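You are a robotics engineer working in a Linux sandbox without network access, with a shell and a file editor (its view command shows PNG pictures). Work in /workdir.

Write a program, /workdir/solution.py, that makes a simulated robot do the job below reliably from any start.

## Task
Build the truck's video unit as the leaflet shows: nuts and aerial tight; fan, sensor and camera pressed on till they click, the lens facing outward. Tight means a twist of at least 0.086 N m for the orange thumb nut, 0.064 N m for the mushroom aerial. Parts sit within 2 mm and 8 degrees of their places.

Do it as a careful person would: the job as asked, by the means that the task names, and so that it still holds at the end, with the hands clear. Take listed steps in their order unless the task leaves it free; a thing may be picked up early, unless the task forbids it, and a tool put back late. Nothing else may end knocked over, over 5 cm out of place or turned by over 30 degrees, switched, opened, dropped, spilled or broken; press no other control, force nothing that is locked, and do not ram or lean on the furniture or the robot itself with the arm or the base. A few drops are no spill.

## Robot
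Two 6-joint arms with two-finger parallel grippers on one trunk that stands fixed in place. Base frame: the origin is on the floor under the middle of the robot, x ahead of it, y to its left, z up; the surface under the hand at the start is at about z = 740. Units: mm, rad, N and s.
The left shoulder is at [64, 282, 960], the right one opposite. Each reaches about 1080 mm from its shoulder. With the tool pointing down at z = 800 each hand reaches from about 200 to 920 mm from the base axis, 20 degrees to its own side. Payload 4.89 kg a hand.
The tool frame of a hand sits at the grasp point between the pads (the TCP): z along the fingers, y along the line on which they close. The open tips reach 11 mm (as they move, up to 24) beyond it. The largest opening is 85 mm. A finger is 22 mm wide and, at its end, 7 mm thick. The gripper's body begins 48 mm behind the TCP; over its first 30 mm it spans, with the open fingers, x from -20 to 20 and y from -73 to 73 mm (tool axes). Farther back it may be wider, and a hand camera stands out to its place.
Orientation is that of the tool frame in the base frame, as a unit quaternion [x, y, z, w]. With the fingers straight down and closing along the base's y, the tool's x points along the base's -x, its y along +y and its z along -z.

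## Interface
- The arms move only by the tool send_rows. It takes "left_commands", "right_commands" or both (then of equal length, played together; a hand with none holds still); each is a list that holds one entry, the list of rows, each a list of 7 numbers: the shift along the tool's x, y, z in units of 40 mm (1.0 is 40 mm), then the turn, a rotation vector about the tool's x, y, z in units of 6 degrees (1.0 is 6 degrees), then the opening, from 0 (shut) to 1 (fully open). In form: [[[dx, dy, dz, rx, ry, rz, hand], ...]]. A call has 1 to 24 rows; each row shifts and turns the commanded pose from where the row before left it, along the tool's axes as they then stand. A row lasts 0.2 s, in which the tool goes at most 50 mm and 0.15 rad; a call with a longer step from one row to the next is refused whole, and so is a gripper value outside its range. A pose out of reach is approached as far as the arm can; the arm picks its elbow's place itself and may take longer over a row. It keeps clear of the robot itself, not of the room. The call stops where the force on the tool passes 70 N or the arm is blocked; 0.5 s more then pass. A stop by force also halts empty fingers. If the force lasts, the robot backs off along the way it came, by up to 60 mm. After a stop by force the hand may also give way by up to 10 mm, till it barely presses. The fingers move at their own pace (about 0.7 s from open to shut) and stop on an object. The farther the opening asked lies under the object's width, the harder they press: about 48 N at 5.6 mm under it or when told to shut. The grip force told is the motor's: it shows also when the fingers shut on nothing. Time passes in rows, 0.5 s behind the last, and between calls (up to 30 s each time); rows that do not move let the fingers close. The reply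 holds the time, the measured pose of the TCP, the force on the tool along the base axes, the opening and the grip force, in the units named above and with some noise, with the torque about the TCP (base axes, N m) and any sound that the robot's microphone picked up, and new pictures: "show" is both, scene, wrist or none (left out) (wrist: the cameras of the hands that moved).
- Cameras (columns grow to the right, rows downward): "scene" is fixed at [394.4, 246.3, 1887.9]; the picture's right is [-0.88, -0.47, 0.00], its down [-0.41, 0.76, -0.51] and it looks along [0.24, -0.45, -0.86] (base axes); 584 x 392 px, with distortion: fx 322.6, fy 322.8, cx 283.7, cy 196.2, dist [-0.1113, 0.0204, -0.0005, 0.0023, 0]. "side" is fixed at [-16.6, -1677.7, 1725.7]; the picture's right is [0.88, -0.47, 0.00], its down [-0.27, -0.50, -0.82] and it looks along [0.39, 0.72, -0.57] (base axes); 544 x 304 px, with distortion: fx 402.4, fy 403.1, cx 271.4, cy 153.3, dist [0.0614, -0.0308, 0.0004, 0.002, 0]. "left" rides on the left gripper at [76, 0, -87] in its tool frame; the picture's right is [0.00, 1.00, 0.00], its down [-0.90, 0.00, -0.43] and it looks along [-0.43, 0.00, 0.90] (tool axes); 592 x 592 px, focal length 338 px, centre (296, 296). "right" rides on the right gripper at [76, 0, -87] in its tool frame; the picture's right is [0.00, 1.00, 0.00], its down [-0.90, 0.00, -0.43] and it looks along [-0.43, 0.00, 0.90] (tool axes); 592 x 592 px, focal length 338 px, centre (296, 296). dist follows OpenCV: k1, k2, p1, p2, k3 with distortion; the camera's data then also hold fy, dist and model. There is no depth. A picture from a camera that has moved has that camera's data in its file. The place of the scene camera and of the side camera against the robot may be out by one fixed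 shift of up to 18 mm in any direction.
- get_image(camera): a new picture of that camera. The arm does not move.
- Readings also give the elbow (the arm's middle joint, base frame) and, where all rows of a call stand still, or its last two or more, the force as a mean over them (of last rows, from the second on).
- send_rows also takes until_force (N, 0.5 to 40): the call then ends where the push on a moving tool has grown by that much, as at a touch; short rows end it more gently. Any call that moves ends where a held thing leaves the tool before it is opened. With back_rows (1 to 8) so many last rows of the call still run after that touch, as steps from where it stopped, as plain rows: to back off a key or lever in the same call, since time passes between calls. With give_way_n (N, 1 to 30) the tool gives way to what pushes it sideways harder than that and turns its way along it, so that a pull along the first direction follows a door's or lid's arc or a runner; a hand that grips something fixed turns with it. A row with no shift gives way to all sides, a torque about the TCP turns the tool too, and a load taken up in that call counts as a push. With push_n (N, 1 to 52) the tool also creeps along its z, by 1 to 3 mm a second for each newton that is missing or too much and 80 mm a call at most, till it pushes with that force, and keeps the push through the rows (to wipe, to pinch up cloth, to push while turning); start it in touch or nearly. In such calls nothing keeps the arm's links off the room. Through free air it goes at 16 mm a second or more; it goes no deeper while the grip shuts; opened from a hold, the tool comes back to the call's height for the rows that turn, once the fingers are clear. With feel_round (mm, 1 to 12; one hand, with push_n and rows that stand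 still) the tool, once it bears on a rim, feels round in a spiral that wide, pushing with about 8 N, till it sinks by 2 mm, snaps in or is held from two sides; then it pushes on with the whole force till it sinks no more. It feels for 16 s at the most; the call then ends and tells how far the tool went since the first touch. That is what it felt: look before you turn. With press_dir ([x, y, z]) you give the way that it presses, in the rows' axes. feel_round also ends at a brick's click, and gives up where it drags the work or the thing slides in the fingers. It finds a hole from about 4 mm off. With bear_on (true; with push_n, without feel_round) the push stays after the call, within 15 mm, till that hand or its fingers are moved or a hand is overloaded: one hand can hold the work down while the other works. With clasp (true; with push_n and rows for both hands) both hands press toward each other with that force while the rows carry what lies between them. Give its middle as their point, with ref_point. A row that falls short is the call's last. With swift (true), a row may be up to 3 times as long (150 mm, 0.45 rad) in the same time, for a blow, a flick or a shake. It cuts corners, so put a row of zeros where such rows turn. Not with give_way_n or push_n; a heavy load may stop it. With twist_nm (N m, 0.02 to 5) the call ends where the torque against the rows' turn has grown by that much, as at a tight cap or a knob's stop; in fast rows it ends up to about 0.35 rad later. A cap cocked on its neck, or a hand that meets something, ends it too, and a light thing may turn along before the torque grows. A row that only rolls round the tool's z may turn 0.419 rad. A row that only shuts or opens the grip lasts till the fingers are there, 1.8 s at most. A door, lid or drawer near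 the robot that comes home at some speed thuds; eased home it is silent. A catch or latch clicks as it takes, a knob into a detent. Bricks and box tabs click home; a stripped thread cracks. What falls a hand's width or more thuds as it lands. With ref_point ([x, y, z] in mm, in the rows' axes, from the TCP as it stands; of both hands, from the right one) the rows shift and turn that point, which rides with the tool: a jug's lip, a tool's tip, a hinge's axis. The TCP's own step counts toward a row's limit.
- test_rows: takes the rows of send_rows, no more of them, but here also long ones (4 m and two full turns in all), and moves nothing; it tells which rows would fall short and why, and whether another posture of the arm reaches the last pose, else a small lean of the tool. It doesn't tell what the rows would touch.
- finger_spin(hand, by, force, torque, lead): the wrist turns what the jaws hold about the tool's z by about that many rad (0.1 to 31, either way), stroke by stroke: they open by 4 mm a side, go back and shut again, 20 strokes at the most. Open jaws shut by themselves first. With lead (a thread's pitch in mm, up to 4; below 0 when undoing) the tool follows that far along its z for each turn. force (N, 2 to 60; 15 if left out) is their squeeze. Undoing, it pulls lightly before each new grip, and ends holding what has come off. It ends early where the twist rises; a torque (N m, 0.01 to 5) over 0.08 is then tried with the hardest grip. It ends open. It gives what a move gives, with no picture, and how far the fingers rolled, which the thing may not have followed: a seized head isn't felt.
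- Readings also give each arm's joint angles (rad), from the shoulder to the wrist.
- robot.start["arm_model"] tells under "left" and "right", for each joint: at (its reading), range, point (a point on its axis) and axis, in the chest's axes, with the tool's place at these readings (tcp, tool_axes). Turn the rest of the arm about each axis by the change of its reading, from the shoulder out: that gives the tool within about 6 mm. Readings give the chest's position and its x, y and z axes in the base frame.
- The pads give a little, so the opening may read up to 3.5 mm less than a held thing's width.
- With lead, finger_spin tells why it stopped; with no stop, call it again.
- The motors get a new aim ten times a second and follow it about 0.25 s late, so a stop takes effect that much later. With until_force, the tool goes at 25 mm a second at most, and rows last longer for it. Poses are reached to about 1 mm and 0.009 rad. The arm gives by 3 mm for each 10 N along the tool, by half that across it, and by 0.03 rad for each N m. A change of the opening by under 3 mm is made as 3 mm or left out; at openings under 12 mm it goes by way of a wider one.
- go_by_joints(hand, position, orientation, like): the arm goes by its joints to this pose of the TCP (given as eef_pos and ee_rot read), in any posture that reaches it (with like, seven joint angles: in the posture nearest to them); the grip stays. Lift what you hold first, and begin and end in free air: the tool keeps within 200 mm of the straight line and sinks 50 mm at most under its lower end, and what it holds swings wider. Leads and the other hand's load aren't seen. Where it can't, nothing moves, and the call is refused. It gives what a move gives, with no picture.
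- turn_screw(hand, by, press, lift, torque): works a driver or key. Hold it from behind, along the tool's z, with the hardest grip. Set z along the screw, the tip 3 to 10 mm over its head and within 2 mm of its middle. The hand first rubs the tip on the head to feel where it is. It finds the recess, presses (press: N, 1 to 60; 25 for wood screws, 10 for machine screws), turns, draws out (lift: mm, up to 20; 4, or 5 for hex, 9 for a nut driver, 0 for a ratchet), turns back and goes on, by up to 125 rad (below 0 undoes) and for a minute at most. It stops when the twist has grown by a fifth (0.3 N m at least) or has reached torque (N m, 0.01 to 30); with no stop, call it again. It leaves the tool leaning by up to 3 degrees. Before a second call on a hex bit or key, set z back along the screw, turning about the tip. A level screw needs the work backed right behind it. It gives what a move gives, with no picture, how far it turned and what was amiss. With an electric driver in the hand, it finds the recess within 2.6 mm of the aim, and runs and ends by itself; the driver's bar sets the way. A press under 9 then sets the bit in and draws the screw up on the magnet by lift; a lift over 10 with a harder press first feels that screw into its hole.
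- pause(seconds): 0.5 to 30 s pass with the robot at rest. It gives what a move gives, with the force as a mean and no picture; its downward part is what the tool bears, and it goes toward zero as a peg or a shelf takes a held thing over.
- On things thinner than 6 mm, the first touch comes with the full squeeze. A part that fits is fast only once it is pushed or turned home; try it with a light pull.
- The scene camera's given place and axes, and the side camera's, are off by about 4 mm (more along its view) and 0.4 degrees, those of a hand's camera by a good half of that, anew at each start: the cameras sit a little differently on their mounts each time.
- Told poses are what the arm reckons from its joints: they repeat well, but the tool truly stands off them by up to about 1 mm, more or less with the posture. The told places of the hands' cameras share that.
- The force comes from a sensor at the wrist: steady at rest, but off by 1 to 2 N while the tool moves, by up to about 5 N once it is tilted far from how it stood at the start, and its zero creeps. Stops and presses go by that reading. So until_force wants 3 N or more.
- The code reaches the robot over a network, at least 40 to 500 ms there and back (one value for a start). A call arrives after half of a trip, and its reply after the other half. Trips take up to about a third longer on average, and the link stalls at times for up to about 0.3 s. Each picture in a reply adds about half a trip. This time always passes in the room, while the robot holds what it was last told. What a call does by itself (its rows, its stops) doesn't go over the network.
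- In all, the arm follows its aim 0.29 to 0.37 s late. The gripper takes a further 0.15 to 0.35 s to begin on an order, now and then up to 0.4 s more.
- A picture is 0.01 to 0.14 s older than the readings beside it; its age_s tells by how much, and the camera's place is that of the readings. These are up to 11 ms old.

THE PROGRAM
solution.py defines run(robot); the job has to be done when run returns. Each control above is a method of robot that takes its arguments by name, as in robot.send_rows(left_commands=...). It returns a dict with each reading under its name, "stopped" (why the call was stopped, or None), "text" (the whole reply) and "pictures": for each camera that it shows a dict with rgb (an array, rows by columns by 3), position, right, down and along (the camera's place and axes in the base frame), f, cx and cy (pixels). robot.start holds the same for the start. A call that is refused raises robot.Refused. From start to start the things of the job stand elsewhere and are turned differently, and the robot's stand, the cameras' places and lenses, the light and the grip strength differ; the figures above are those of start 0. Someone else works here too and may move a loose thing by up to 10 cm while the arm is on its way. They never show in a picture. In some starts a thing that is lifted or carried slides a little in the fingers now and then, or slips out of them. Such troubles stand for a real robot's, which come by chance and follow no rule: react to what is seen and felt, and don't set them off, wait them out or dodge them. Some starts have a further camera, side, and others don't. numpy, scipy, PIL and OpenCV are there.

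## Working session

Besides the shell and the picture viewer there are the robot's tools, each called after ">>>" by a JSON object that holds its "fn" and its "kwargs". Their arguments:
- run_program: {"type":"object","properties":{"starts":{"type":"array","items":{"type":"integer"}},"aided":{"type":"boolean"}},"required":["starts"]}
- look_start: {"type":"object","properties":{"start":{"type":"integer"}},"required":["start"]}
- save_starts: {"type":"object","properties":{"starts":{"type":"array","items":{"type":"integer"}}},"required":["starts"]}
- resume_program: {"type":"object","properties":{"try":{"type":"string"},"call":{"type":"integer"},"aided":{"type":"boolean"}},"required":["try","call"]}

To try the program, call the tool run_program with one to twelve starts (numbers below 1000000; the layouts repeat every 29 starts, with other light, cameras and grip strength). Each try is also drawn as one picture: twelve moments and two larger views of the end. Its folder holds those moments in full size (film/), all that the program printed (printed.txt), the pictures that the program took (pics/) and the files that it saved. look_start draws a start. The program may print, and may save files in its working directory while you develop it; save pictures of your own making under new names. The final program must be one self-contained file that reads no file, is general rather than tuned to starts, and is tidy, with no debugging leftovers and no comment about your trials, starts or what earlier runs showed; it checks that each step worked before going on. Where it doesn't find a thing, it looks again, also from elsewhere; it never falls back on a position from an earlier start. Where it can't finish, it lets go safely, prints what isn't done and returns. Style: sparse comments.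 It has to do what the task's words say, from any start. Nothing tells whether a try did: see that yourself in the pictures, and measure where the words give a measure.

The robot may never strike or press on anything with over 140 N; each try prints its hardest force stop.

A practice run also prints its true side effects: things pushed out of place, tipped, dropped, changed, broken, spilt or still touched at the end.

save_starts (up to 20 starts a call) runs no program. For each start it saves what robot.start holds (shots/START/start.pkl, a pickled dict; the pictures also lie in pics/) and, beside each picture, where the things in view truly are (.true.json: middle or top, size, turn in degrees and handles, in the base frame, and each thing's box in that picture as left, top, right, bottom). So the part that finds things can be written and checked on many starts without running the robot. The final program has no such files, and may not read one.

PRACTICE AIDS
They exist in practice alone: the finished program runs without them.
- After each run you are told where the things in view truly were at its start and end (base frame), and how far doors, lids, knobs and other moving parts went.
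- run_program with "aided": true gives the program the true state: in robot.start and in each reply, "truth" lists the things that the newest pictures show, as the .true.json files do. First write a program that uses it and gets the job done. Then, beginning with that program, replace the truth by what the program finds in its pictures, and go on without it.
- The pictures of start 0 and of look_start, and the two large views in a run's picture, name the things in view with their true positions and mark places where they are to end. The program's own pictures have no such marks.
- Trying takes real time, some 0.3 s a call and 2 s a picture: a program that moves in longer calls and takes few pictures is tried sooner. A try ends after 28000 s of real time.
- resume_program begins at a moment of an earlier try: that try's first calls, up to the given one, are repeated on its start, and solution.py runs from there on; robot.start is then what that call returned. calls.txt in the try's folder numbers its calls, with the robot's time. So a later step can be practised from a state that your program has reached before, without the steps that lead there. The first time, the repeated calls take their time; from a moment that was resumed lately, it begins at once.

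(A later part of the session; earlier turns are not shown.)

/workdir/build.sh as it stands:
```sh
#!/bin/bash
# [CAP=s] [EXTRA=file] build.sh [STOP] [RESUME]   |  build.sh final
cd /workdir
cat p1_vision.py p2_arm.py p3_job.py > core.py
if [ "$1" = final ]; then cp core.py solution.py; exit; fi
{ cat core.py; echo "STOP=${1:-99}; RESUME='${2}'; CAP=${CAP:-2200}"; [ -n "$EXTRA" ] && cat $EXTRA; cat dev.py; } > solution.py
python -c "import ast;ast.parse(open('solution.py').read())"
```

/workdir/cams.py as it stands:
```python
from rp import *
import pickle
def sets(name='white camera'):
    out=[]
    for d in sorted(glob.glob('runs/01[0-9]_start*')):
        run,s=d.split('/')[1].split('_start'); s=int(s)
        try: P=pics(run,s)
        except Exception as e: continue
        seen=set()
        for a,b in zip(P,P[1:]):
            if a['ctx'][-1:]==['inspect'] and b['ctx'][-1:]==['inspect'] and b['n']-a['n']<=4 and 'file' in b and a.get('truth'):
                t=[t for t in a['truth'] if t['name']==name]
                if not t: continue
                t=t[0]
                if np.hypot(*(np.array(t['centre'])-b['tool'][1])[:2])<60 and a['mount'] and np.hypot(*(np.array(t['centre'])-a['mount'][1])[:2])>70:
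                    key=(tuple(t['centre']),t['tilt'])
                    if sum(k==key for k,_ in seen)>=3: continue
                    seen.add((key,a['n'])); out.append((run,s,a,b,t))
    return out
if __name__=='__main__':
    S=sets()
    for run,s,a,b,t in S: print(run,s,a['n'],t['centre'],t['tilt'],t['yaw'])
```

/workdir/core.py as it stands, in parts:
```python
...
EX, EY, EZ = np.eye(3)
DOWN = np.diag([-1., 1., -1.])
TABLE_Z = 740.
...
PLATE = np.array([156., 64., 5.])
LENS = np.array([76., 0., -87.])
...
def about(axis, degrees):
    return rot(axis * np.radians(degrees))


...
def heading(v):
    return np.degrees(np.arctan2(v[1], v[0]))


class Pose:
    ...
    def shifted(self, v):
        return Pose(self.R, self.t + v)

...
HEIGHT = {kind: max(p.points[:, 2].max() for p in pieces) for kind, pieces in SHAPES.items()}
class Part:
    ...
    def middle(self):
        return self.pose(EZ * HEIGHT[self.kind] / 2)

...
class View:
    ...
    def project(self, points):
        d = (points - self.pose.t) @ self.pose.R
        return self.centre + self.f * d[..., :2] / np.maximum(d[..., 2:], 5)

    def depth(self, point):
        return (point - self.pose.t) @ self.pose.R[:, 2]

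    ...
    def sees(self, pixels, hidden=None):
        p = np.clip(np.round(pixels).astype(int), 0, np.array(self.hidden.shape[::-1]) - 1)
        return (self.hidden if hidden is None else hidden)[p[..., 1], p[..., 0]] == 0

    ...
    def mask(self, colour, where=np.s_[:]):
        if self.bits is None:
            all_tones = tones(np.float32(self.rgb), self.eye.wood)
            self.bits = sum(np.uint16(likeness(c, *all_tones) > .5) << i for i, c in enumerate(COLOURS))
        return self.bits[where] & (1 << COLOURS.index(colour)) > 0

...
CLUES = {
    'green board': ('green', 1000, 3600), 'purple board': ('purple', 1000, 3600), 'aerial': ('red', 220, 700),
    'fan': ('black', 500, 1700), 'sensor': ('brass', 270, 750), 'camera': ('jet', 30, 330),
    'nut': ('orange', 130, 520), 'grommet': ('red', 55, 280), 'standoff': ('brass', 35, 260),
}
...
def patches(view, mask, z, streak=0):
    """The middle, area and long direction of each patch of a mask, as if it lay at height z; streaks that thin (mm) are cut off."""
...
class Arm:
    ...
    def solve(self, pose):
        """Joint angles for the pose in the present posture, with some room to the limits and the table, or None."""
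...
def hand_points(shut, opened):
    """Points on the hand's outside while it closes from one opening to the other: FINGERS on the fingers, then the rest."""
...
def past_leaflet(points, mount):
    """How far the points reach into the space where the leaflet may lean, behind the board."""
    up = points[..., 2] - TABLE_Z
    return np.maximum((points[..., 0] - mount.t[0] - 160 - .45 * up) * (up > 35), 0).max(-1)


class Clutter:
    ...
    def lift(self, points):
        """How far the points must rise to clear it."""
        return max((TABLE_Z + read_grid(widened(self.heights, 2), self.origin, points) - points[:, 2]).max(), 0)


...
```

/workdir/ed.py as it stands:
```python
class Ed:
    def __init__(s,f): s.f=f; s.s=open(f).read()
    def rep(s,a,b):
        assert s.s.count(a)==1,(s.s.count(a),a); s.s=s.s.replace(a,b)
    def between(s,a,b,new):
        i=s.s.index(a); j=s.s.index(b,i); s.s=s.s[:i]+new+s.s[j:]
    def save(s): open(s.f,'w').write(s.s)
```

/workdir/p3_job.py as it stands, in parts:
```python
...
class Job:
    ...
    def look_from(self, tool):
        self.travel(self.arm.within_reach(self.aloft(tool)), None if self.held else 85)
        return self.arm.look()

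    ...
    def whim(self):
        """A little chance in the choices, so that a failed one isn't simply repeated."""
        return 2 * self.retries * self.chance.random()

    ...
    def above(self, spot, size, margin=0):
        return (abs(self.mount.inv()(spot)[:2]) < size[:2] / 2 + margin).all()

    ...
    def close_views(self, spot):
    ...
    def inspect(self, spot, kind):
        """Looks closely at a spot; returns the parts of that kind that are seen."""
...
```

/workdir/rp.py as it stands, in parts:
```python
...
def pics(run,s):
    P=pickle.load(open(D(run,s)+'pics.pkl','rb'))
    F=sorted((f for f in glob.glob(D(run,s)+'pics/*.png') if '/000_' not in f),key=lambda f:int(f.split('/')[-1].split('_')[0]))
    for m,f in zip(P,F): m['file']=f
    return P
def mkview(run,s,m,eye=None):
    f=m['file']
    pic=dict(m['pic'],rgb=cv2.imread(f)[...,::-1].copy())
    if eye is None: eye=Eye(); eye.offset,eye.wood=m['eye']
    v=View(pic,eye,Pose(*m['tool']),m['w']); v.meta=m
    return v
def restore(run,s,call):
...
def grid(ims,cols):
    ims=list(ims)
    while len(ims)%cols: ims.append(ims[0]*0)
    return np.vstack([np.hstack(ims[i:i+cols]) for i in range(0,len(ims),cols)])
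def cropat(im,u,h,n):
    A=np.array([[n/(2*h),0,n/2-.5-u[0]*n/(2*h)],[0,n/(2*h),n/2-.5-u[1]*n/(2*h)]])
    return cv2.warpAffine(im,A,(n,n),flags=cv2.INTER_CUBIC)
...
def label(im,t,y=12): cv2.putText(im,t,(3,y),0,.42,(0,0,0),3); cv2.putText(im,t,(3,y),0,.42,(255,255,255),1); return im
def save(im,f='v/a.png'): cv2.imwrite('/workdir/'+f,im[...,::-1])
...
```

```bash
cd /workdir && cat > n2.py <<'E'
# n2.py RUN START kind x y z n1 n2 ...: crops and masks at a spot
from rp import *
import sys
run,s,kind=sys.argv[1],int(sys.argv[2]),sys.argv[3]; c=np.array(list(map(float,sys.argv[4:7]))); lo,hi=map(int,sys.argv[7:9]); ims=[]
for m in pics(run,s):
    if lo<=m['n']<=hi:
        v=mkview(run,s,m); u=v.project(c)
        if not v.sees(u): continue
        z=TABLE_Z+3+(18 if kind=='camera' else 8)
        pa=[(round(a),np.round(sp-c)[:2]) for sp,a,y in patches(v,v.mask(CLUES[kind][0])&(v.hidden==0),z) if np.hypot(*(sp-c)[:2])<30 and a>10]
        print(m['n'],m['ctx'][-1],pa)
        h=(20+HEIGHT[kind]/2)*338/v.depth(c)
        im=cropat(v.rgb,u,h,160); mk=cropat(np.uint8(v.mask(CLUES[kind][0]))*255,u,h,160)
        ims.append(np.vstack([label(im,str(m['n'])),np.dstack([mk]*3)]))
save(grid(ims[:16],8))
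E
python n2.py 014 33 standoff 799 -198 747 257 275
```

```text
260 inspect [(57, array([-1., -1.]))]
263 inspect []
266 search [(64, array([-2., -1.]))]
269 search [(65, array([-1., -2.]))]
272 inspect [(56, array([-1., -1.]))]
275 inspect []
```

View /workdir/v/a.png

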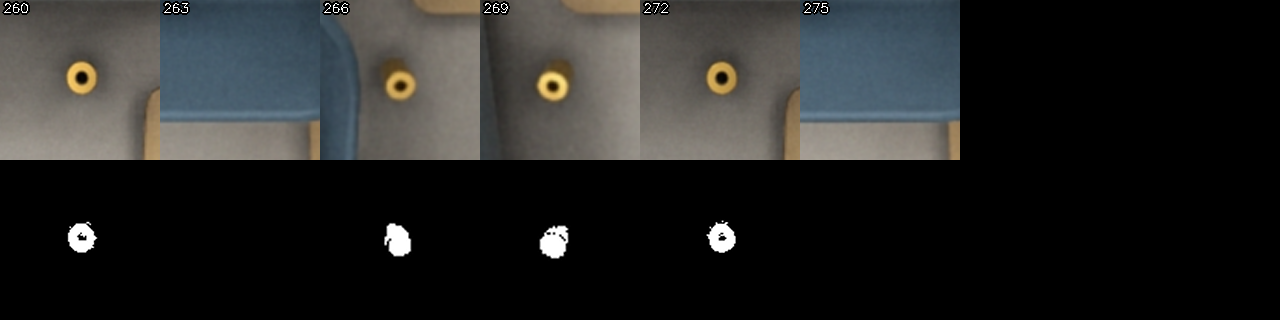

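```bash
cd /workdir && cat > /tmp/e.py <<'E'
from ed import Ed
e=Ed('p3_job.py')
e.between('    def close_views(self','    def inspect(self','''    def close_views(self, spot):
        """Two views of a spot, from a side where the arm reaches and nothing stands in the way."""
        arm, options = self.arm, []
        over = np.r_[spot[:2], self.mount.t[2] + 95 + 25 * self.above(spot, PLATE, 20)]
        for rank, yaw in enumerate(np.array([0, 45, -45, 90, -90, 135]) * arm.sign):
            R = about(EZ, -yaw) @ DOWN
            poses = [Pose(R, over - R @ [x, y, 0]) for x, y in ((68, 0), (0, 30 * arm.sign))]
            back = max(past_leaflet(p(hand_points(85, 85)), self.mount) for p in poses)
            poses = [p.shifted(-EX * back) for p in poses]
            screened = self.clutter.lift(np.vstack([np.linspace(spot, p(LENS), 21)[3:] for p in poses]))
            options.append((rank + back / 12 + screened / 8 + 20 * any(arm.solve(p) is None for p in poses) + 2 * self.whim(), rank, poses))
        return [self.look_from(p) for p in min(options)[2]]

''')
e.save()
E
PYTHONPATH=. python /tmp/e.py; ./build.sh 99; cat > t5.py <<'E'
from rp import *
import sys
# close_views choices for all parts at the first checkpoint
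class FA(Arm):
    pass
for s in (33,30,43,34,44):
    job=restore('014',s,0); job.chance=np.random.default_rng(0)
    job.look_from=lambda p:p
    out=[]
    for p in job.loose:
        job.arm=job.arms['left' if p.middle[1]>0 else 'right']
        a,b=job.close_views(p.middle)
        yaw=round((heading(-a.R[:,0])))
        if yaw or abs(b.t[0]-p.middle[0])>1: out.append('%s%s yaw%d dx%.0f'%(p.kind[:3],np.round(p.middle-job.mount.t)[:2],yaw,b.t[0]-p.middle[0]))
    print(s,len(job.loose),out)
E
python t5.py; sed -i "s/a\['ctx'\]\[-1:\]==\['inspect'\]/'inspect' in a['ctx']/; s/b\['ctx'\]\[-1:\]==\['inspect'\]/'inspect' in b['ctx']/" cams.py; cat c7.py
```

```text
33 16 ['sta[130.  72.] yaw0 dx-11', 'sta[ 133. -255.] yaw0 dx-14']
30 16 []
43 16 ['aer[129. -18.] yaw-135 dx-21', 'fan[76.  3.] yaw45 dx21', 'gro[ 90. -81.] yaw-90 dx30', 'sta[ 134. -105.] yaw135 dx-21', 'pur[ 114. -155.] yaw-45 dx16', 'nut[ 126. -242.] yaw45 dx-37']
34 16 ['aer[  94. -105.] yaw-45 dx21', 'sen[ 94. -65.] yaw135 dx-21', 'sta[122.  -6.] yaw-135 dx-21']
44 17 ['sen[ 126. -170.] yaw0 dx-6', 'cam[126. 189.] yaw0 dx-5']
from cams import *
import sys,itertools
name=sys.argv[1]; kind=NAME[name]; ims=[]; E=[]
for run,s,a,b,t in sets(name):
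    V=[mkview(run,s,m) for m in (a,b)]
    c=np.array(t['centre']); F=find_parts(V,lambda p:np.hypot(*(p-c)[:2])<30,[],[kind])
    F.sort(key=lambda p:np.linalg.norm(p.middle-c))
    if not F:
        print(run,s,a['n'],'none',t['tilt'],np.round(b['tool'][1]-c)); ims+=[label(cropat(v.rgb,v.project(c),35*338/v.depth(c),220),'%d %d none'%(s,a['n'])) for v in V]; continue
    p=F[0]; tl=angle(p.axis,EZ); tr=t['tilt']
    if kind in SPACERS: tl,tr=min(tl,180-tl),min(tr,180-tr)
    e=abs(tl-tr); E.append((e,p.score))
    if e>float(sys.argv[2]) or np.linalg.norm(p.middle-c)>float(sys.argv[3]):
        print(run,s,a['n'],t['tilt'],'%.0f s%.2f'%(tl,p.score),np.round(p.middle-c,1)); ims+=[label(draw(v,p,None,220,gain=1.3),'%d %d t%d e%d'%(s,a['n'],t['tilt'],tl)) for v in V]
print(len(E),np.mean(E,0),np.min(E,0))
if ims: save(grid(ims[:24],6),'v/%s.png'%kind.split()[0])
```

```bash
cd /workdir && (python c7.py 'round fan' 8 3 > /tmp/a.txt & python c7.py 'brass standoff' 15 3 > /tmp/b.txt; wait); cat /tmp/a.txt /tmp/b.txt
```

```text
011 13 680 none 0 [-26. -46.  74.]
011 13 765 none 0 [-29. -14.  74.]
011 13 772 none 0 [-18. -29.  74.]
011 26 701 none 0 [-34. -35.  76.]
59 [1.05 0.51] [0.03 0.34]
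010 6 244 0 4 s0.25 [ 1.1 -0.4 -2.8]
011 13 680 none 0 [-42. -23.  98.]
011 21 225 0 3 s0.22 [ 1.3  0.6 -3. ]
011 26 657 none 0 [-45. -34. 102.]
011 26 701 none 0 [-52. -14. 101.]
011 26 798 none 0 [-43. -34. 101.]
012 6 215 0 4 s0.27 [ 0.7 -0.5 -3.2]
014 33 260 none 0 [-32.  -0. 100.]
014 33 272 none 0 [-32.  -1.  99.]
014 33 284 none 0 [-32.  -0.  99.]
60 [2.53 0.38] [0.44 0.21]
```

```bash
cd /workdir && CAP=2400 ./build.sh 99 && python -m pyflakes core.py 2>/dev/null
```

```text
(no output)
```

>>> {"fn": "run_program", "kwargs": {"starts": [22,23,24,27,28,32,35,36,41,44,45,49], "aided": true}}

```text
start 22: the program ran to its end; ended at 1214 s after 608 calls; force stops 0; side effects: none; picture: runs/015_start22/film.png
truly, at the start (base frame, mm): red grommet middle [613.0, 301.0, 751.0], turned -96.0 degrees; brass standoff middle [483.0, 174.0, 747.0], turned 58.0 degrees; red grommet middle [689.0, 128.0, 751.0], turned -153.0 degrees; brass standoff middle [586.0, -46.0, 753.0], turned -122.0 degrees; red grommet middle [486.0, 229.0, 745.0], turned 95.0 degrees; brass standoff middle [658.0, -61.0, 753.0], turned -167.0 degrees; red grommet middle [555.0, 271.0, 751.0], turned 124.0 degrees; brass standoff middle [627.0, -42.0, 753.0], turned 74.0 degrees; green power board middle [710.0, 282.0, 752.0], turned 17.0 degrees; purple transmitter board middle [493.0, 73.0, 754.0], turned -95.0 degrees; orange thumb nut middle [694.0, -67.0, 754.0], turned -101.0 degrees; orange thumb nut middle [692.0, -15.0, 754.0], turned -68.0 degrees; round fan middle [738.0, 71.0, 749.0], turned -164.0 degrees; white camera middle [637.0, 228.0, 760.0], turned -117.0 degrees; yellow position sensor middle [508.0, -155.0, 753.0], turned 145.0 degrees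; mushroom aerial middle [576.0, -112.0, 755.0], turned -109.0 degrees
truly, at the end (base frame, mm): green power board middle [615.0, 55.0, 767.0], turned -90.0 degrees; purple transmitter board middle [615.0, 55.0, 787.0], turned -90.0 degrees; orange thumb nut middle [595.0, 75.0, 789.0], turned 151.0 degrees; orange thumb nut middle [635.0, 35.0, 789.0], turned -138.0 degrees; round fan middle [615.0, 55.0, 795.0], turned 177.0 degrees; white camera middle [615.0, 118.0, 765.0], turned -90.0 degrees; yellow position sensor middle [598.0, -3.0, 758.0], turned 51.0 degrees; mushroom aerial middle [632.0, -7.0, 789.0], turned -152.0 degrees; caddy middle [532.0, 417.0, 757.0], turned -90.0 degrees; folded club t-shirt middle [551.0, -328.0, 771.0], turned -89.0 degrees; folded club t-shirt middle [549.0, -336.0, 750.0], turned -91.0 degrees; stopwatch middle [671.0, 437.0, 748.0], turned -82.0 degrees; transponder middle [665.0, 360.0, 748.0], turned -102.0 degrees; thermometer middle [749.0, 360.0, 749.0], turned -84.0 degrees; tachometer middle [760.0, 435.0, 749.0], turned -95.0 degrees
placed 16 t 1214 cpu 54

start 23: the program ran to its end; ended at 1303 s after 637 calls; force stops 0; side effects: none; picture: runs/015_start23/film.png
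truly, at the start (base frame, mm): red grommet middle [533.0, 83.0, 745.0], turned 92.0 degrees; brass standoff middle [674.0, -193.0, 753.0], turned 2.0 degrees; red grommet middle [734.0, 293.0, 751.0], turned -159.0 degrees; brass standoff middle [740.0, 197.0, 753.0], turned 131.0 degrees; red grommet middle [787.0, 248.0, 746.0], turned -92.0 degrees; brass standoff middle [793.0, 57.0, 747.0], turned 35.0 degrees; red grommet middle [721.0, 98.0, 751.0], turned 155.0 degrees; brass standoff middle [531.0, 156.0, 747.0], turned -123.0 degrees; green power board middle [665.0, 190.0, 752.0], turned -90.0 degrees; purple transmitter board middle [561.0, -88.0, 756.0], turned -161.0 degrees; orange thumb nut middle [755.0, -179.0, 754.0], turned -43.0 degrees; orange thumb nut middle [579.0, 39.0, 754.0], turned -68.0 degrees; round fan middle [620.0, 259.0, 751.0], turned 66.0 degrees; white camera middle [564.0, 288.0, 760.0], turned -126.0 degrees; yellow position sensor middle [797.0, -120.0, 747.0], turned 70.0 degrees; mushroom aerial middle [749.0, -44.0, 756.0], turned -145.0 degrees
truly, at the end (base frame, mm): green power board middle [662.0, 49.0, 767.0], turned -90.0 degrees; purple transmitter board middle [662.0, 50.0, 787.0], turned -90.0 degrees; orange thumb nut middle [643.0, 70.0, 789.0], turned 101.0 degrees; orange thumb nut middle [683.0, 30.0, 789.0], turned -154.0 degrees; round fan middle [662.0, 50.0, 795.0], turned 179.0 degrees; white camera middle [663.0, 113.0, 765.0], turned -90.0 degrees; yellow position sensor middle [646.0, -8.0, 758.0], turned 113.0 degrees; mushroom aerial middle [680.0, -12.0, 789.0], turned -133.0 degrees; caddy middle [582.0, 417.0, 757.0], turned -90.0 degrees; folded club t-shirt middle [601.0, -328.0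, 771.0], turned -89.0 degrees; folded club t-shirt middle [599.0, -336.0, 750.0], turned -91.0 degrees; stopwatch middle [721.0, 437.0, 748.0], turned -82.0 degrees; transponder middle [715.0, 360.0, 748.0], turned -102.0 degrees
placed 16 t 1303 cpu 54

start 24: the program ran to its end; ended at 2401 s after 1670 calls; force stops 0; side effects: video nut on the floor; picture: runs/015_start24/film.png
truly, at the start (base frame, mm): red grommet middle [699.0, 106.0, 751.0], turned -128.0 degrees; brass standoff middle [823.0, -7.0, 753.0], turned 13.0 degrees; red grommet middle [893.0, 195.0, 745.0], turned 158.0 degrees; brass standoff middle [847.0, -144.0, 753.0], turned -127.0 degrees; red grommet middle [696.0, 158.0, 751.0], turned -169.0 degrees; brass standoff middle [633.0, -71.0, 747.0], turned -168.0 degrees; red grommet middle [740.0, 258.0, 751.0], turned -171.0 degrees; green power board middle [748.0, 195.0, 752.0], turned 116.0 degrees; purple transmitter board middle [661.0, 20.0, 756.0], turned 44.0 degrees; orange thumb nut middle [657.0, 221.0, 754.0], turned 161.0 degrees; orange thumb nut middle [846.0, 137.0, 754.0], turned -92.0 degrees; round fan middle [849.0, 256.0, 751.0], turned 125.0 degrees; white camera middle [668.0, 289.0, 760.0], turned 179.0 degrees; yellow position sensor middle [876.0, 45.0, 753.0], turned -59.0 degrees; mushroom aerial middle [810.0, 190.0, 756.0], turned -88.0 degrees; folded club t-shirt middle [701.0, -328.0, 771.0], turned -89.0 degrees
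truly, at the end (base frame, mm): red grommet middle [744.0, 77.0, 756.0], turned -113.0 degrees; brass standoff middle [784.0, 37.0, 770.0], turned -8.0 degrees; red grommet middle [744.0, 37.0, 756.0], turned 172.0 degrees; brass standoff middle [744.0, 37.0, 770.0], turned -148.0 degrees; brass standoff middle [784.0, 77.0, 770.0], turned 95.0 degrees; red grommet middle [784.0, 37.0, 756.0], turned 178.0 degrees; brass standoff middle [744.0, 77.0, 770.0], turned -48.0 degrees; green power board middle [764.0, 57.0, 767.0], turned -90.0 degrees; purple transmitter board middle [764.0, 57.0, 787.0], turned -90.0 degrees; orange thumb nut middle [744.0, 77.0, 789.0], turned 41.0 degrees; round fan middle [848.0, 258.0, 751.0], turned 125.0 degrees; white camera middle [667.0, 291.0, 760.0], turned 179.0 degrees; yellow position sensor middle [875.0, 47.0, 753.0], turned -59.0 degrees; mushroom aerial middle [812.0, 192.0, 755.0], turned -14.0 degrees; roof mount middle [764.0, 57.0, 768.0], turned -90.0 degrees; video kit board middle [764.0, 57.0, 747.0], turned -90.0 degrees
the fingers did not get the grommet; trying again
no nut was found; trying again
no nut was found; trying again
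no nut was found; trying again
no nut was found; trying again
no nut was found; trying again
no nut was found; trying again
le "solution.py", line 749, in look
    self.read(self.robot.pause(seconds=.5))
              ~~~~~~~~~~~~~~~~^^^^^^^^^^^^
  File "solution.py", line 1525, in call
    if s.t > CAP: raise KeyboardInterrupt('time cap')
                  ^^^^^^^^^^^^^^^^^^^^^^^^^^^^^^^^^^^
KeyboardInterrupt: time cap

placed 11 t 2401 cpu 434

start 27: the program ran to its end; ended at 1314 s after 655 calls; force stops 0; side effects: none; picture: runs/015_start27/film.png
truly, at the start (base frame, mm): red grommet middle [748.0, 316.0, 745.0], turned 92.0 degrees; brass standoff middle [660.0, -133.0, 753.0], turned 54.0 degrees; red grommet middle [554.0, 66.0, 751.0], turned -25.0 degrees; brass standoff middle [599.0, 120.0, 753.0], turned -32.0 degrees; red grommet middle [603.0, -141.0, 751.0], turned 39.0 degrees; brass standoff middle [701.0, -192.0, 753.0], turned -42.0 degrees; red grommet middle [626.0, -97.0, 751.0], turned -102.0 degrees; brass standoff middle [534.0, -108.0, 747.0], turned -11.0 degrees; green power board middle [531.0, 293.0, 750.0], turned 1.0 degrees; purple transmitter board middle [657.0, 196.0, 756.0], turned -33.0 degrees; orange thumb nut middle [740.0, 131.0, 754.0], turned -43.0 degrees; orange thumb nut middle [558.0, 131.0, 754.0], turned 44.0 degrees; round fan middle [649.0, 281.0, 751.0], turned 115.0 degrees; white camera middle [801.0, 281.0, 754.0], turned 125.0 degrees; yellow position sensor middle [769.0, -65.0, 753.0], turned 94.0 degrees; mushroom aerial middle [783.0, -144.0, 753.0], turned -12.0 degrees
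truly, at the end (base frame, mm): green power board middle [667.0, 56.0, 767.0], turned -90.0 degrees; purple transmitter board middle [667.0, 56.0, 787.0], turned -89.0 degrees; orange thumb nut middle [687.0, 36.0, 789.0], turned 76.0 degrees; orange thumb nut middle [647.0, 76.0, 789.0], turned 53.0 degrees; round fan middle [667.0, 56.0, 795.0], turned 109.0 degrees; white camera middle [667.0, 119.0, 765.0], turned -90.0 degrees; yellow position sensor middle [650.0, -2.0, 758.0], turned 131.0 degrees; mushroom aerial middle [684.0, -6.0, 789.0], turned -104.0 degrees; caddy middle [582.0, 417.0, 757.0], turned -90.0 degrees; folded club t-shirt middle [601.0, -328.0, 771.0], turned -89.0 degrees; folded club t-shirt middle [599.0, -336.0, 750.0], turned -91.0 degrees; stopwatch middle [721.0, 437.0, 748.0], turned -82.0 degrees; transponder middle [715.0, 360.0, 748.0], turned -102.0 degrees
the fingers did not get the standoff; trying again
placed 16 t 1314 cpu 40

start 28: the program ran to its end; ended at 1460 s after 673 calls; force stops 0; side effects: none; picture: runs/015_start28/film.png
truly, at the start (base frame, mm): red grommet middle [579.0, 97.0, 751.0], turned -14.0 degrees; brass standoff middle [688.0, 160.0, 753.0], turned 102.0 degrees; red grommet middle [619.0, 285.0, 751.0], turned 114.0 degrees; brass standoff middle [560.0, 230.0, 753.0], turned 104.0 degrees; red grommet middle [696.0, 211.0, 751.0], turned -146.0 degrees; brass standoff middle [799.0, 9.0, 747.0], turned 151.0 degrees; red grommet middle [611.0, 65.0, 751.0], turned 114.0 degrees; brass standoff middle [651.0, 161.0, 753.0], turned 10.0 degrees; green power board middle [534.0, 4.0, 750.0], turned -69.0 degrees; purple transmitter board middle [681.0, -65.0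, 756.0], turned -2.0 degrees; orange thumb nut middle [786.0, 128.0, 750.0], turned 50.0 degrees; orange thumb nut middle [733.0, -42.0, 754.0], turned -138.0 degrees; round fan middle [781.0, 289.0, 750.0], turned -167.0 degrees; white camera middle [662.0, 301.0, 760.0], turned 155.0 degrees; yellow position sensor middle [660.0, -134.0, 753.0], turned 11.0 degrees; mushroom aerial middle [555.0, -95.0, 752.0], turned 136.0 degrees
truly, at the end (base frame, mm): green power board middle [666.0, 54.0, 767.0], turned -90.0 degrees; purple transmitter board middle [666.0, 54.0, 787.0], turned -90.0 degrees; orange thumb nut middle [687.0, 34.0, 789.0], turned 92.0 degrees; orange thumb nut middle [646.0, 73.0, 789.0], turned 131.0 degrees; round fan middle [666.0, 54.0, 795.0], turned 153.0 degrees; white camera middle [666.0, 116.0, 765.0], turned -90.0 degrees; yellow position sensor middle [650.0, -5.0, 758.0], turned 41.0 degrees; mushroom aerial middle [684.0, -8.0, 789.0], turned -82.0 degrees; caddy middle [582.0, 417.0, 757.0], turned -90.0 degrees; folded club t-shirt middle [601.0, -328.0, 771.0], turned -89.0 degrees; folded club t-shirt middle [599.0, -336.0, 750.0], turned -91.0 degrees; stopwatch middle [721.0, 437.0, 748.0], turned -82.0 degrees; transponder middle [715.0, 360.0, 748.0], turned -102.0 degrees
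the fingers did not get the standoff; trying again
the part slipped out of the fingers; trying again
placed 16 t 1460 cpu 67

start 32: the program ran to its end; ended at 1299 s after 681 calls; force stops 0; side effects: none; picture: runs/015_start32/film.png
truly, at the start (base frame, mm): red grommet middle [820.0, 39.0, 751.0], turned 128.0 degrees; brass standoff middle [846.0, 83.0, 747.0], turned -3.0 degrees; red grommet middle [822.0, 227.0, 751.0], turned -128.0 degrees; red grommet middle [625.0, 317.0, 745.0], turned -169.0 degrees; brass standoff middle [842.0, -112.0, 747.0], turned -169.0 degrees; red grommet middle [584.0, 228.0, 745.0], turned -130.0 degrees; brass standoff middle [766.0, 57.0, 753.0], turned -102.0 degrees; green power board middle [691.0, 290.0, 752.0], turned -2.0 degrees; purple transmitter board middle [606.0, 61.0, 756.0], turned 176.0 degrees; orange thumb nut middle [850.0, 188.0, 748.0], turned -84.0 degrees; orange thumb nut middle [611.0, -76.0, 754.0], turned -50.0 degrees; round fan middle [721.0, 213.0, 751.0], turned -142.0 degrees; white camera middle [595.0, 170.0, 758.0], turned -62.0 degrees; yellow position sensor middle [818.0, -50.0, 753.0], turned 159.0 degrees; mushroom aerial middle [675.0, -60.0, 755.0], turned 127.0 degrees; caddy middle [632.0, 417.0, 757.0], turned -90.0 degrees
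truly, at the end (base frame, mm): red grommet middle [736.0, 32.0, 756.0], turned 128.0 degrees; brass standoff middle [696.0, 72.0, 770.0], turned -26.0 degrees; red grommet middle [696.0, 32.0, 756.0], turned -145.0 degrees; brass standoff middle [696.0, 32.0, 770.0], turned -158.0 degrees; red grommet middle [696.0, 72.0, 756.0], turned 93.0 degrees; brass standoff middle [736.0, 32.0, 770.0], turned -111.0 degrees; green power board middle [716.0, 52.0, 767.0], turned -90.0 degrees; purple transmitter board middle [716.0, 52.0, 787.0], turned -91.0 degrees; orange thumb nut middle [736.0, 32.0, 789.0], turned -48.0 degrees; orange thumb nut middle [696.0, 72.0, 789.0], turned 128.0 degrees; round fan middle [716.0, 52.0, 795.0], turned -162.0 degrees; white camera middle [716.0, 115.0, 765.0], turned -90.0 degrees; yellow position sensor middle [699.0, -6.0, 758.0], turned -164.0 degrees; mushroom aerial middle [733.0, -10.0, 789.0], turned -103.0 degrees; caddy middle [632.0, 417.0, 757.0], turned -90.0 degrees; folded club t-shirt middle [651.0, -328.0, 771.0], turned -89.0 degrees
the fingers did not get the nut; trying again
placed 16 t 1299 cpu 76

start 35: the program ran to its end; ended at 1358 s after 719 calls; force stops 0; side effects: none; picture: runs/015_start35/film.png
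truly, at the start (base frame, mm): red grommet middle [681.0, 315.0, 746.0], turned 178.0 degrees; brass standoff middle [652.0, -169.0, 753.0], turned 59.0 degrees; red grommet middle [734.0, 227.0, 746.0], turned -90.0 degrees; brass standoff middle [482.0, -78.0, 747.0], turned -114.0 degrees; red grommet middle [555.0, -129.0, 751.0], turned 70.0 degrees; brass standoff middle [691.0, -62.0, 753.0], turned 107.0 degrees; red grommet middle [680.0, -17.0, 751.0], turned -178.0 degrees; brass standoff middle [652.0, -78.0, 753.0], turned 146.0 degrees; green power board middle [616.0, 272.0, 752.0], turned -154.0 degrees; purple transmitter board middle [529.0, 51.0, 756.0], turned -40.0 degrees; orange thumb nut middle [737.0, 293.0, 750.0], turned -31.0 degrees; orange thumb nut middle [748.0, 35.0, 748.0], turned -27.0 degrees; round fan middle [737.0, 175.0, 749.0], turned -156.0 degrees; white camera middle [494.0, 195.0, 758.0], turned 169.0 degrees; yellow position sensor middle [499.0, -174.0, 752.0], turned 109.0 degrees; mushroom aerial middle [691.0, 114.0, 756.0], turned -24.0 degrees
truly, at the end (base frame, mm): red grommet middle [598.0, 37.0, 756.0], turned 124.0 degrees; brass standoff middle [598.0, 37.0, 770.0], turned 146.0 degrees; green power board middle [618.0, 57.0, 767.0], turned -89.0 degrees; purple transmitter board middle [617.0, 58.0, 787.0], turned -89.0 degrees; orange thumb nut middle [637.0, 37.0, 789.0], turned 76.0 degrees; orange thumb nut middle [597.0, 77.0, 789.0], turned 166.0 degrees; round fan middle [617.0, 58.0, 795.0], turned -167.0 degrees; white camera middle [617.0, 120.0, 765.0], turned -90.0 degrees; yellow position sensor middle [601.0, -1.0, 758.0], turned -32.0 degrees; mushroom aerial middle [635.0, -5.0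, 789.0], turned 78.0 degrees; caddy middle [532.0, 417.0, 757.0], turned -90.0 degrees; folded club t-shirt middle [551.0, -328.0, 771.0], turned -89.0 degrees; folded club t-shirt middle [549.0, -336.0, 750.0], turned -91.0 degrees; stopwatch middle [671.0, 437.0, 748.0], turned -82.0 degrees; transponder middle [665.0, 360.0, 748.0], turned -102.0 degrees; thermometer middle [749.0, 360.0, 749.0], turned -84.0 degrees
placed 16 t 1358 cpu 59

start 36: the program ran to its end; ended at 495 s after 395 calls; force stops 0; side effects: none; picture: runs/015_start36/film.png
truly, at the start (base frame, mm): brass standoff middle [500.0, -189.0, 753.0], turned -47.0 degrees; red grommet middle [632.0, 251.0, 751.0], turned 10.0 degrees; brass standoff middle [481.0, -122.0, 753.0], turned 82.0 degrees; red grommet middle [637.0, -32.0, 751.0], turned -171.0 degrees; brass standoff middle [468.0, -150.0, 753.0], turned 94.0 degrees; red grommet middle [513.0, 13.0, 751.0], turned -7.0 degrees; green power board middle [541.0, 216.0, 752.0], turned 148.0 degrees; purple transmitter board middle [654.0, 145.0, 756.0], turned 81.0 degrees; orange thumb nut middle [674.0, -211.0, 748.0], turned -99.0 degrees; orange thumb nut middle [645.0, -105.0, 754.0], turned 165.0 degrees; round fan middle [458.0, -34.0, 751.0], turned 9.0 degrees; white camera middle [460.0, 154.0, 760.0], turned 97.0 degrees; yellow position sensor middle [454.0, 52.0, 753.0], turned -55.0 degrees; mushroom aerial middle [409.0, -106.0, 749.0], turned 10.0 degrees; folded club t-shirt middle [501.0, -328.0, 771.0], turned -89.0 degrees; thermometer middle [699.0, 360.0, 749.0], turned -84.0 degrees
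truly, at the end (base frame, mm): brass standoff middle [563.0, 13.0, 756.0], turned -45.0 degrees; brass standoff middle [543.0, 74.0, 770.0], turned 21.0 degrees; brass standoff middle [583.0, 34.0, 770.0], turned 125.0 degrees; brass standoff middle [583.0, 74.0, 770.0], turned -57.0 degrees; green power board middle [563.0, 54.0, 767.0], turned -90.0 degrees; purple transmitter board middle [653.0, 145.0, 756.0], turned 81.0 degrees; orange thumb nut middle [674.0, -211.0, 748.0], turned -99.0 degrees; orange thumb nut middle [644.0, -105.0, 754.0], turned 165.0 degrees; round fan middle [457.0, -34.0, 751.0], turned 9.0 degrees; white camera middle [458.0, 154.0, 760.0], turned 97.0 degrees; yellow position sensor middle [453.0, 52.0, 753.0], turned -55.0 degrees; mushroom aerial middle [409.0, -106.0, 749.0], turned 10.0 degrees; caddy middle [482.0, 417.0, 757.0], turned -90.0 degrees; folded club t-shirt middle [501.0, -328.0, 771.0], turned -89.0 degrees; folded club t-shirt middle [499.0, -336.0, 750.0], turned -91.0 degrees; stopwatch middle [621.0, 437.0, 748.0], turned -82.0 degrees
the part slipped out of the fingers; trying again
there is no way to take the standoff; trying again
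there is no way to take the standoff; trying again
there is no way to take the standoff; trying again
there is no way to take the standoff; trying again
there is no way to take the standoff; trying again
there is no way to take the standoff; trying again
there is no way to take the standoff
Not done: standoff, purple board, nut, nut, fan, camera, sensor, aerial
placed 8 t 495 cpu 61

start 41: the program ran to its end; ended at 1409 s after 699 calls; force stops 0; side effects: none; picture: runs/015_start41/film.png
truly, at the start (base frame, mm): red grommet middle [712.0, 107.0, 751.0], turned 25.0 degrees; brass standoff middle [890.0, 26.0, 745.0], turned 93.0 degrees; red grommet middle [640.0, -26.0, 746.0], turned -85.0 degrees; brass standoff middle [865.0, -4.0, 753.0], turned 113.0 degrees; red grommet middle [705.0, -29.0, 751.0], turned -94.0 degrees; brass standoff middle [633.0, -112.0, 747.0], turned -134.0 degrees; red grommet middle [670.0, 185.0, 751.0], turned 93.0 degrees; brass standoff middle [723.0, -190.0, 753.0], turned -178.0 degrees; green power board middle [728.0, 202.0, 752.0], turned -27.0 degrees; purple transmitter board middle [638.0, 49.0, 754.0], turned 49.0 degrees; orange thumb nut middle [866.0, 323.0, 748.0], turned -168.0 degrees; orange thumb nut middle [868.0, 240.0, 754.0], turned 77.0 degrees; round fan middle [840.0, 180.0, 751.0], turned -90.0 degrees; white camera middle [635.0, 176.0, 754.0], turned 105.0 degrees; yellow position sensor middle [868.0, -163.0, 753.0], turned -161.0 degrees; mushroom aerial middle [846.0, -48.0, 756.0], turned 145.0 degrees
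truly, at the end (base frame, mm): green power board middle [767.0, 57.0, 767.0], turned -90.0 degrees; purple transmitter board middle [766.0, 57.0, 787.0], turned -90.0 degrees; orange thumb nut middle [746.0, 77.0, 789.0], turned 176.0 degrees; orange thumb nut middle [786.0, 37.0, 789.0], turned 74.0 degrees; round fan middle [766.0, 57.0, 795.0], turned -111.0 degrees; white camera middle [766.0, 120.0, 765.0], turned -90.0 degrees; yellow position sensor middle [750.0, -1.0, 758.0], turned -85.0 degrees; mushroom aerial middle [784.0, -5.0, 789.0], turned -65.0 degrees; caddy middle [682.0, 417.0, 757.0], turned -90.0 degrees; folded club t-shirt middle [701.0, -328.0, 771.0], turned -89.0 degrees; folded club t-shirt middle [699.0, -336.0, 750.0], turned -91.0 degrees
the fingers did not get the grommet; trying again
placed 16 t 1409 cpu 69

start 44: the program ran to its end; ended at 1261 s after 628 calls; force stops 0; side effects: none; picture: runs/015_start44/film.png
truly, at the start (base frame, mm): red grommet middle [770.0, 288.0, 751.0], turned 117.0 degrees; brass standoff middle [598.0, 156.0, 753.0], turned -16.0 degrees; red grommet middle [773.0, 121.0, 751.0], turned 71.0 degrees; brass standoff middle [583.0, 114.0, 753.0], turned 38.0 degrees; red grommet middle [620.0, -107.0, 751.0], turned 68.0 degrees; brass standoff middle [597.0, 48.0, 753.0], turned 114.0 degrees; red grommet middle [728.0, -75.0, 751.0], turned -8.0 degrees; brass standoff middle [604.0, -10.0, 753.0], turned -41.0 degrees; green power board middle [656.0, 245.0, 752.0], turned 171.0 degrees; purple transmitter board middle [531.0, -31.0, 753.0], turned 172.0 degrees; orange thumb nut middle [562.0, 48.0, 754.0], turned 165.0 degrees; orange thumb nut middle [734.0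, 284.0, 754.0], turned -41.0 degrees; round fan middle [543.0, 178.0, 749.0], turned 121.0 degrees; white camera middle [787.0, 249.0, 758.0], turned -57.0 degrees; yellow position sensor middle [788.0, -112.0, 750.0], turned 176.0 degrees; mushroom aerial middle [749.0, 5.0, 755.0], turned -91.0 degrees
truly, at the end (base frame, mm): brass standoff middle [684.0, 77.0, 770.0], turned 22.0 degrees; red grommet middle [645.0, 77.0, 756.0], turned 75.0 degrees; brass standoff middle [644.0, 77.0, 770.0], turned 89.0 degrees; red grommet middle [684.0, 77.0, 756.0], turned -43.0 degrees; green power board middle [664.0, 56.0, 767.0], turned -90.0 degrees; purple transmitter board middle [664.0, 57.0, 787.0], turned -90.0 degrees; orange thumb nut middle [644.0, 77.0, 789.0], turned 94.0 degrees; orange thumb nut middle [684.0, 37.0, 789.0], turned 94.0 degrees; round fan middle [664.0, 57.0, 795.0], turned 71.0 degrees; white camera middle [664.0, 120.0, 765.0], turned -90.0 degrees; yellow position sensor middle [648.0, -1.0, 758.0], turned -153.0 degrees; mushroom aerial middle [682.0, -5.0, 789.0], turned -68.0 degrees; caddy middle [582.0, 417.0, 757.0], turned -90.0 degrees; folded club t-shirt middle [601.0, -328.0, 771.0], turned -89.0 degrees; folded club t-shirt middle [599.0, -336.0, 750.0], turned -91.0 degrees; stopwatch middle [721.0, 437.0, 748.0], turned -82.0 degrees
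placed 16 t 1261 cpu 43

start 45: the program ran to its end; ended at 1570 s after 837 calls; force stops 0; side effects: none; picture: runs/015_start45/film.png
truly, at the start (base frame, mm): red grommet middle [816.0, 240.0, 751.0], turned 164.0 degrees; brass standoff middle [706.0, -81.0, 753.0], turned -147.0 degrees; red grommet middle [638.0, 306.0, 745.0], turned 45.0 degrees; brass standoff middle [635.0, 239.0, 747.0], turned -46.0 degrees; red grommet middle [822.0, -103.0, 751.0], turned 73.0 degrees; brass standoff middle [859.0, -172.0, 753.0], turned -96.0 degrees; red grommet middle [631.0, -132.0, 745.0], turned 92.0 degrees; brass standoff middle [642.0, 28.0, 745.0], turned -89.0 degrees; green power board middle [876.0, 171.0, 752.0], turned 71.0 degrees; purple transmitter board middle [718.0, -143.0, 756.0], turned -76.0 degrees; orange thumb nut middle [660.0, 125.0, 754.0], turned -26.0 degrees; orange thumb nut middle [855.0, 251.0, 754.0], turned 42.0 degrees; round fan middle [880.0, -36.0, 751.0], turned 44.0 degrees; white camera middle [749.0, 316.0, 761.0], turned 90.0 degrees; yellow position sensor middle [805.0, -168.0, 753.0], turned -144.0 degrees; mushroom aerial middle [695.0, 20.0, 755.0], turned 68.0 degrees
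truly, at the end (base frame, mm): red grommet middle [785.0, 36.0, 756.0], turned -175.0 degrees; brass standoff middle [744.0, 76.0, 770.0], turned 152.0 degrees; red grommet middle [744.0, 76.0, 756.0], turned -41.0 degrees; red grommet middle [784.0, 76.0, 756.0], turned 64.0 degrees; brass standoff middle [784.0, 76.0, 770.0], turned 42.0 degrees; green power board middle [764.0, 57.0, 767.0], turned -90.0 degrees; purple transmitter board middle [764.0, 56.0, 787.0], turned -90.0 degrees; orange thumb nut middle [745.0, 76.0, 789.0], turned 56.0 degrees; orange thumb nut middle [784.0, 36.0, 789.0], turned 66.0 degrees; round fan middle [764.0, 56.0, 795.0], turned 34.0 degrees; white camera middle [765.0, 119.0, 765.0], turned -91.0 degrees; yellow position sensor middle [792.0, -93.0, 753.0], turned -128.0 degrees; mushroom aerial middle [694.0, 23.0, 755.0], turned 68.0 degrees; caddy middle [682.0, 417.0, 757.0], turned -90.0 degrees; folded club t-shirt middle [701.0, -328.0, 771.0], turned -89.0 degrees; folded club t-shirt middle [699.0, -336.0, 750.0], turned -91.0 degrees
the fingers met something over the camera; trying again
the fingers met something over the camera; trying again
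the fingers met something over the camera; trying again
the fingers met something over the camera; trying again
the sensor does not reach its place as it is held; trying again
the sensor does not reach its place as it is held; trying again
the sensor does not reach its place as it is held; trying again
the sensor does not reach its place as it is held; trying again
the sensor does not reach its place as it is held; trying again
the sensor does not reach its place as it is held; trying again
the sensor does not reach its place as it is held
Not done: sensor, aerial
placed 14 t 1570 cpu 111

start 49: the program ran to its end; ended at 1425 s after 764 calls; force stops 0; side effects: none; picture: runs/015_start49/film.png
truly, at the start (base frame, mm): red grommet middle [793.0, 69.0, 751.0], turned 132.0 degrees; brass standoff middle [747.0, 190.0, 753.0], turned -119.0 degrees; red grommet middle [760.0, 158.0, 751.0], turned -80.0 degrees; brass standoff middle [639.0, 175.0, 753.0], turned -122.0 degrees; red grommet middle [713.0, -86.0, 751.0], turned -32.0 degrees; brass standoff middle [786.0, -191.0, 753.0], turned -116.0 degrees; red grommet middle [776.0, -72.0, 751.0], turned -16.0 degrees; brass standoff middle [835.0, -176.0, 745.0], turned 95.0 degrees; green power board middle [811.0, 271.0, 752.0], turned -168.0 degrees; purple transmitter board middle [618.0, -139.0, 756.0], turned 146.0 degrees; orange thumb nut middle [697.0, 164.0, 754.0], turned -151.0 degrees; orange thumb nut middle [591.0, 201.0, 748.0], turned -163.0 degrees; round fan middle [830.0, -70.0, 751.0], turned 75.0 degrees; white camera middle [675.0, 312.0, 758.0], turned -148.0 degrees; yellow position sensor middle [753.0, -150.0, 753.0], turned 57.0 degrees; mushroom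 aerial middle [648.0, 75.0, 755.0], turned -172.0 degrees
truly, at the end (base frame, mm): red grommet middle [691.0, 78.0, 756.0], turned 127.0 degrees; green power board middle [710.0, 58.0, 767.0], turned -91.0 degrees; purple transmitter board middle [711.0, 58.0, 787.0], turned -91.0 degrees; round fan middle [711.0, 58.0, 795.0], turned 56.0 degrees; white camera middle [677.0, 320.0, 757.0], turned -155.0 degrees; mushroom aerial middle [643.0, 78.0, 755.0], turned -172.0 degrees; caddy middle [633.0, 416.0, 757.0], turned -90.0 degrees; folded club t-shirt middle [651.0, -328.0, 771.0], turned -89.0 degrees; folded club t-shirt middle [649.0, -336.0, 750.0], turned -91.0 degrees
the fingers did not get the standoff; trying again
the hand met something near the standoff; trying again
the fingers met something over the standoff; trying again
the fingers met something over the camera; trying again
the fingers met something over the camera; trying again
the fingers met something over the camera; trying again
the fingers met something over the camera; trying again
the fingers met something over the camera; trying again
the fingers met something over the camera; trying again
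the fingers met something over the camera
Not done: camera, sensor, aerial
placed 13 t 1425 cpu 155
```

```bash
cd /workdir; grep -n "TROUBLE\|< locate\|CHECKPOINT\|nut" runs/015_start24/log.txt | cut -c1-200 | sed -n '/step 10/,$p' | head -24; grep -n "CHECKPOINT" runs/015_start24/log.txt | sed -n 11,14p
```

```text
672:CHECKPOINT call 350 step 10 t444 cpu 41
674: > fetch [nut]
675:  > locate [nut]
678:   > inspect [[845.37 135.63 754.16], nut]
684:    < note [<aerial 812.6 191.5 756.1 ax[-0.02  1.    0.06] s0.32 low746.2>, <fan 848.5 257.4 751.7 ax[0. 0. 1.] s0.47 low746.2>, <sensor 876.2 46.0 753.7 ax[-0.05  0.05  1.  ] s0.35 low745.9>, <n
685:   < inspect [<nut 845.8 135.4 754.2 ax[-1.    0.06 -0.  ] s0.56 low746.2>]
686:  < locate <nut 845.8 135.4 754.2 ax[-1.    0.06 -0.  ] s0.56 low746.2> truth [845.0, 136.0, 754.0] tilt 90 yaw -93.0
687:  > take [<nut 845.8 135.4 754.2 ax[-1.    0.06 -0.  ] s0.56 low746.2>]
688:   > plan_grasp [<nut 845.8 135.4 754.2 ax[-1.    0.06 -0.  ] s0.56 low746.2>, []]
693:   > close_on [<nut 845.8 135.4 754.2 ax[-1.    0.06 -0.  ] s0.56 low746.2>, G(P(843.8 136.6 772.6|z[-0.   -0.06 -1.  ] h177) w16 cost0.5 risk0.0), 19.93]
696:   < close_on <nut -2.5 -0.0 17.0 ax[1. 0. 0.] s0.00 low9.0>
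705:    < check_hold <nut -2.7 -0.1 17.0 ax[ 1. -0.  0.] s0.38 low9.1>
709:   < set_down <nut 763.5 176.6 754.2 ax[-1.  0.  0.] s1.00 low746.2>
712:   > close_on [<nut 763.5 176.6 754.2 ax[-1.  0.  0.] s1.00 low746.2>, G(P(749.9 176.6 773.0|z[ 0.64  0.   -0.77] h180) w16 cost0.5 risk0.0), 3]
715:   < close_on <nut 1.2 -0.0 22.9 ax[ 0.76  0.   -0.64] s0.00 low10.4>
716: > thread_on [Step('nut', -20, -20, 28, 31, 36, 40)]
717:  > seat_for [Step('nut', -20, -20, 28, 31, 36, 40)]
723:  < check_hold <nut 2.4 -1.0 23.0 ax[ 0.76 -0.   -0.64] s0.50 low10.4>
746: > confirm [Step('nut', -20, -20, 28, 31, 36, 40), P(-20.0 -20.0 31.0|z[0. 0. 1.] h-20)]
750:  > check_mount [[<nut -20.0 -20.0 41.0 ax[0. 0. 1.] s0.00 low31.0>]]
752:  > sits [nut, P(744.6 76.4 782.2|z[-0.  0.  1.] h-110)]
754: > tighten [Step('nut', -20, -20, 28, 31, 36, 40)]
773:CHECKPOINT call 410 step 11 t688 cpu 43
775: > fetch [nut]
615:CHECKPOINT call 325 step 9 t414 cpu 40
672:CHECKPOINT call 350 step 10 t444 cpu 41
773:CHECKPOINT call 410 step 11 t688 cpu 43
965:CHECKPOINT call 575 step 11 t914 cpu 96
```

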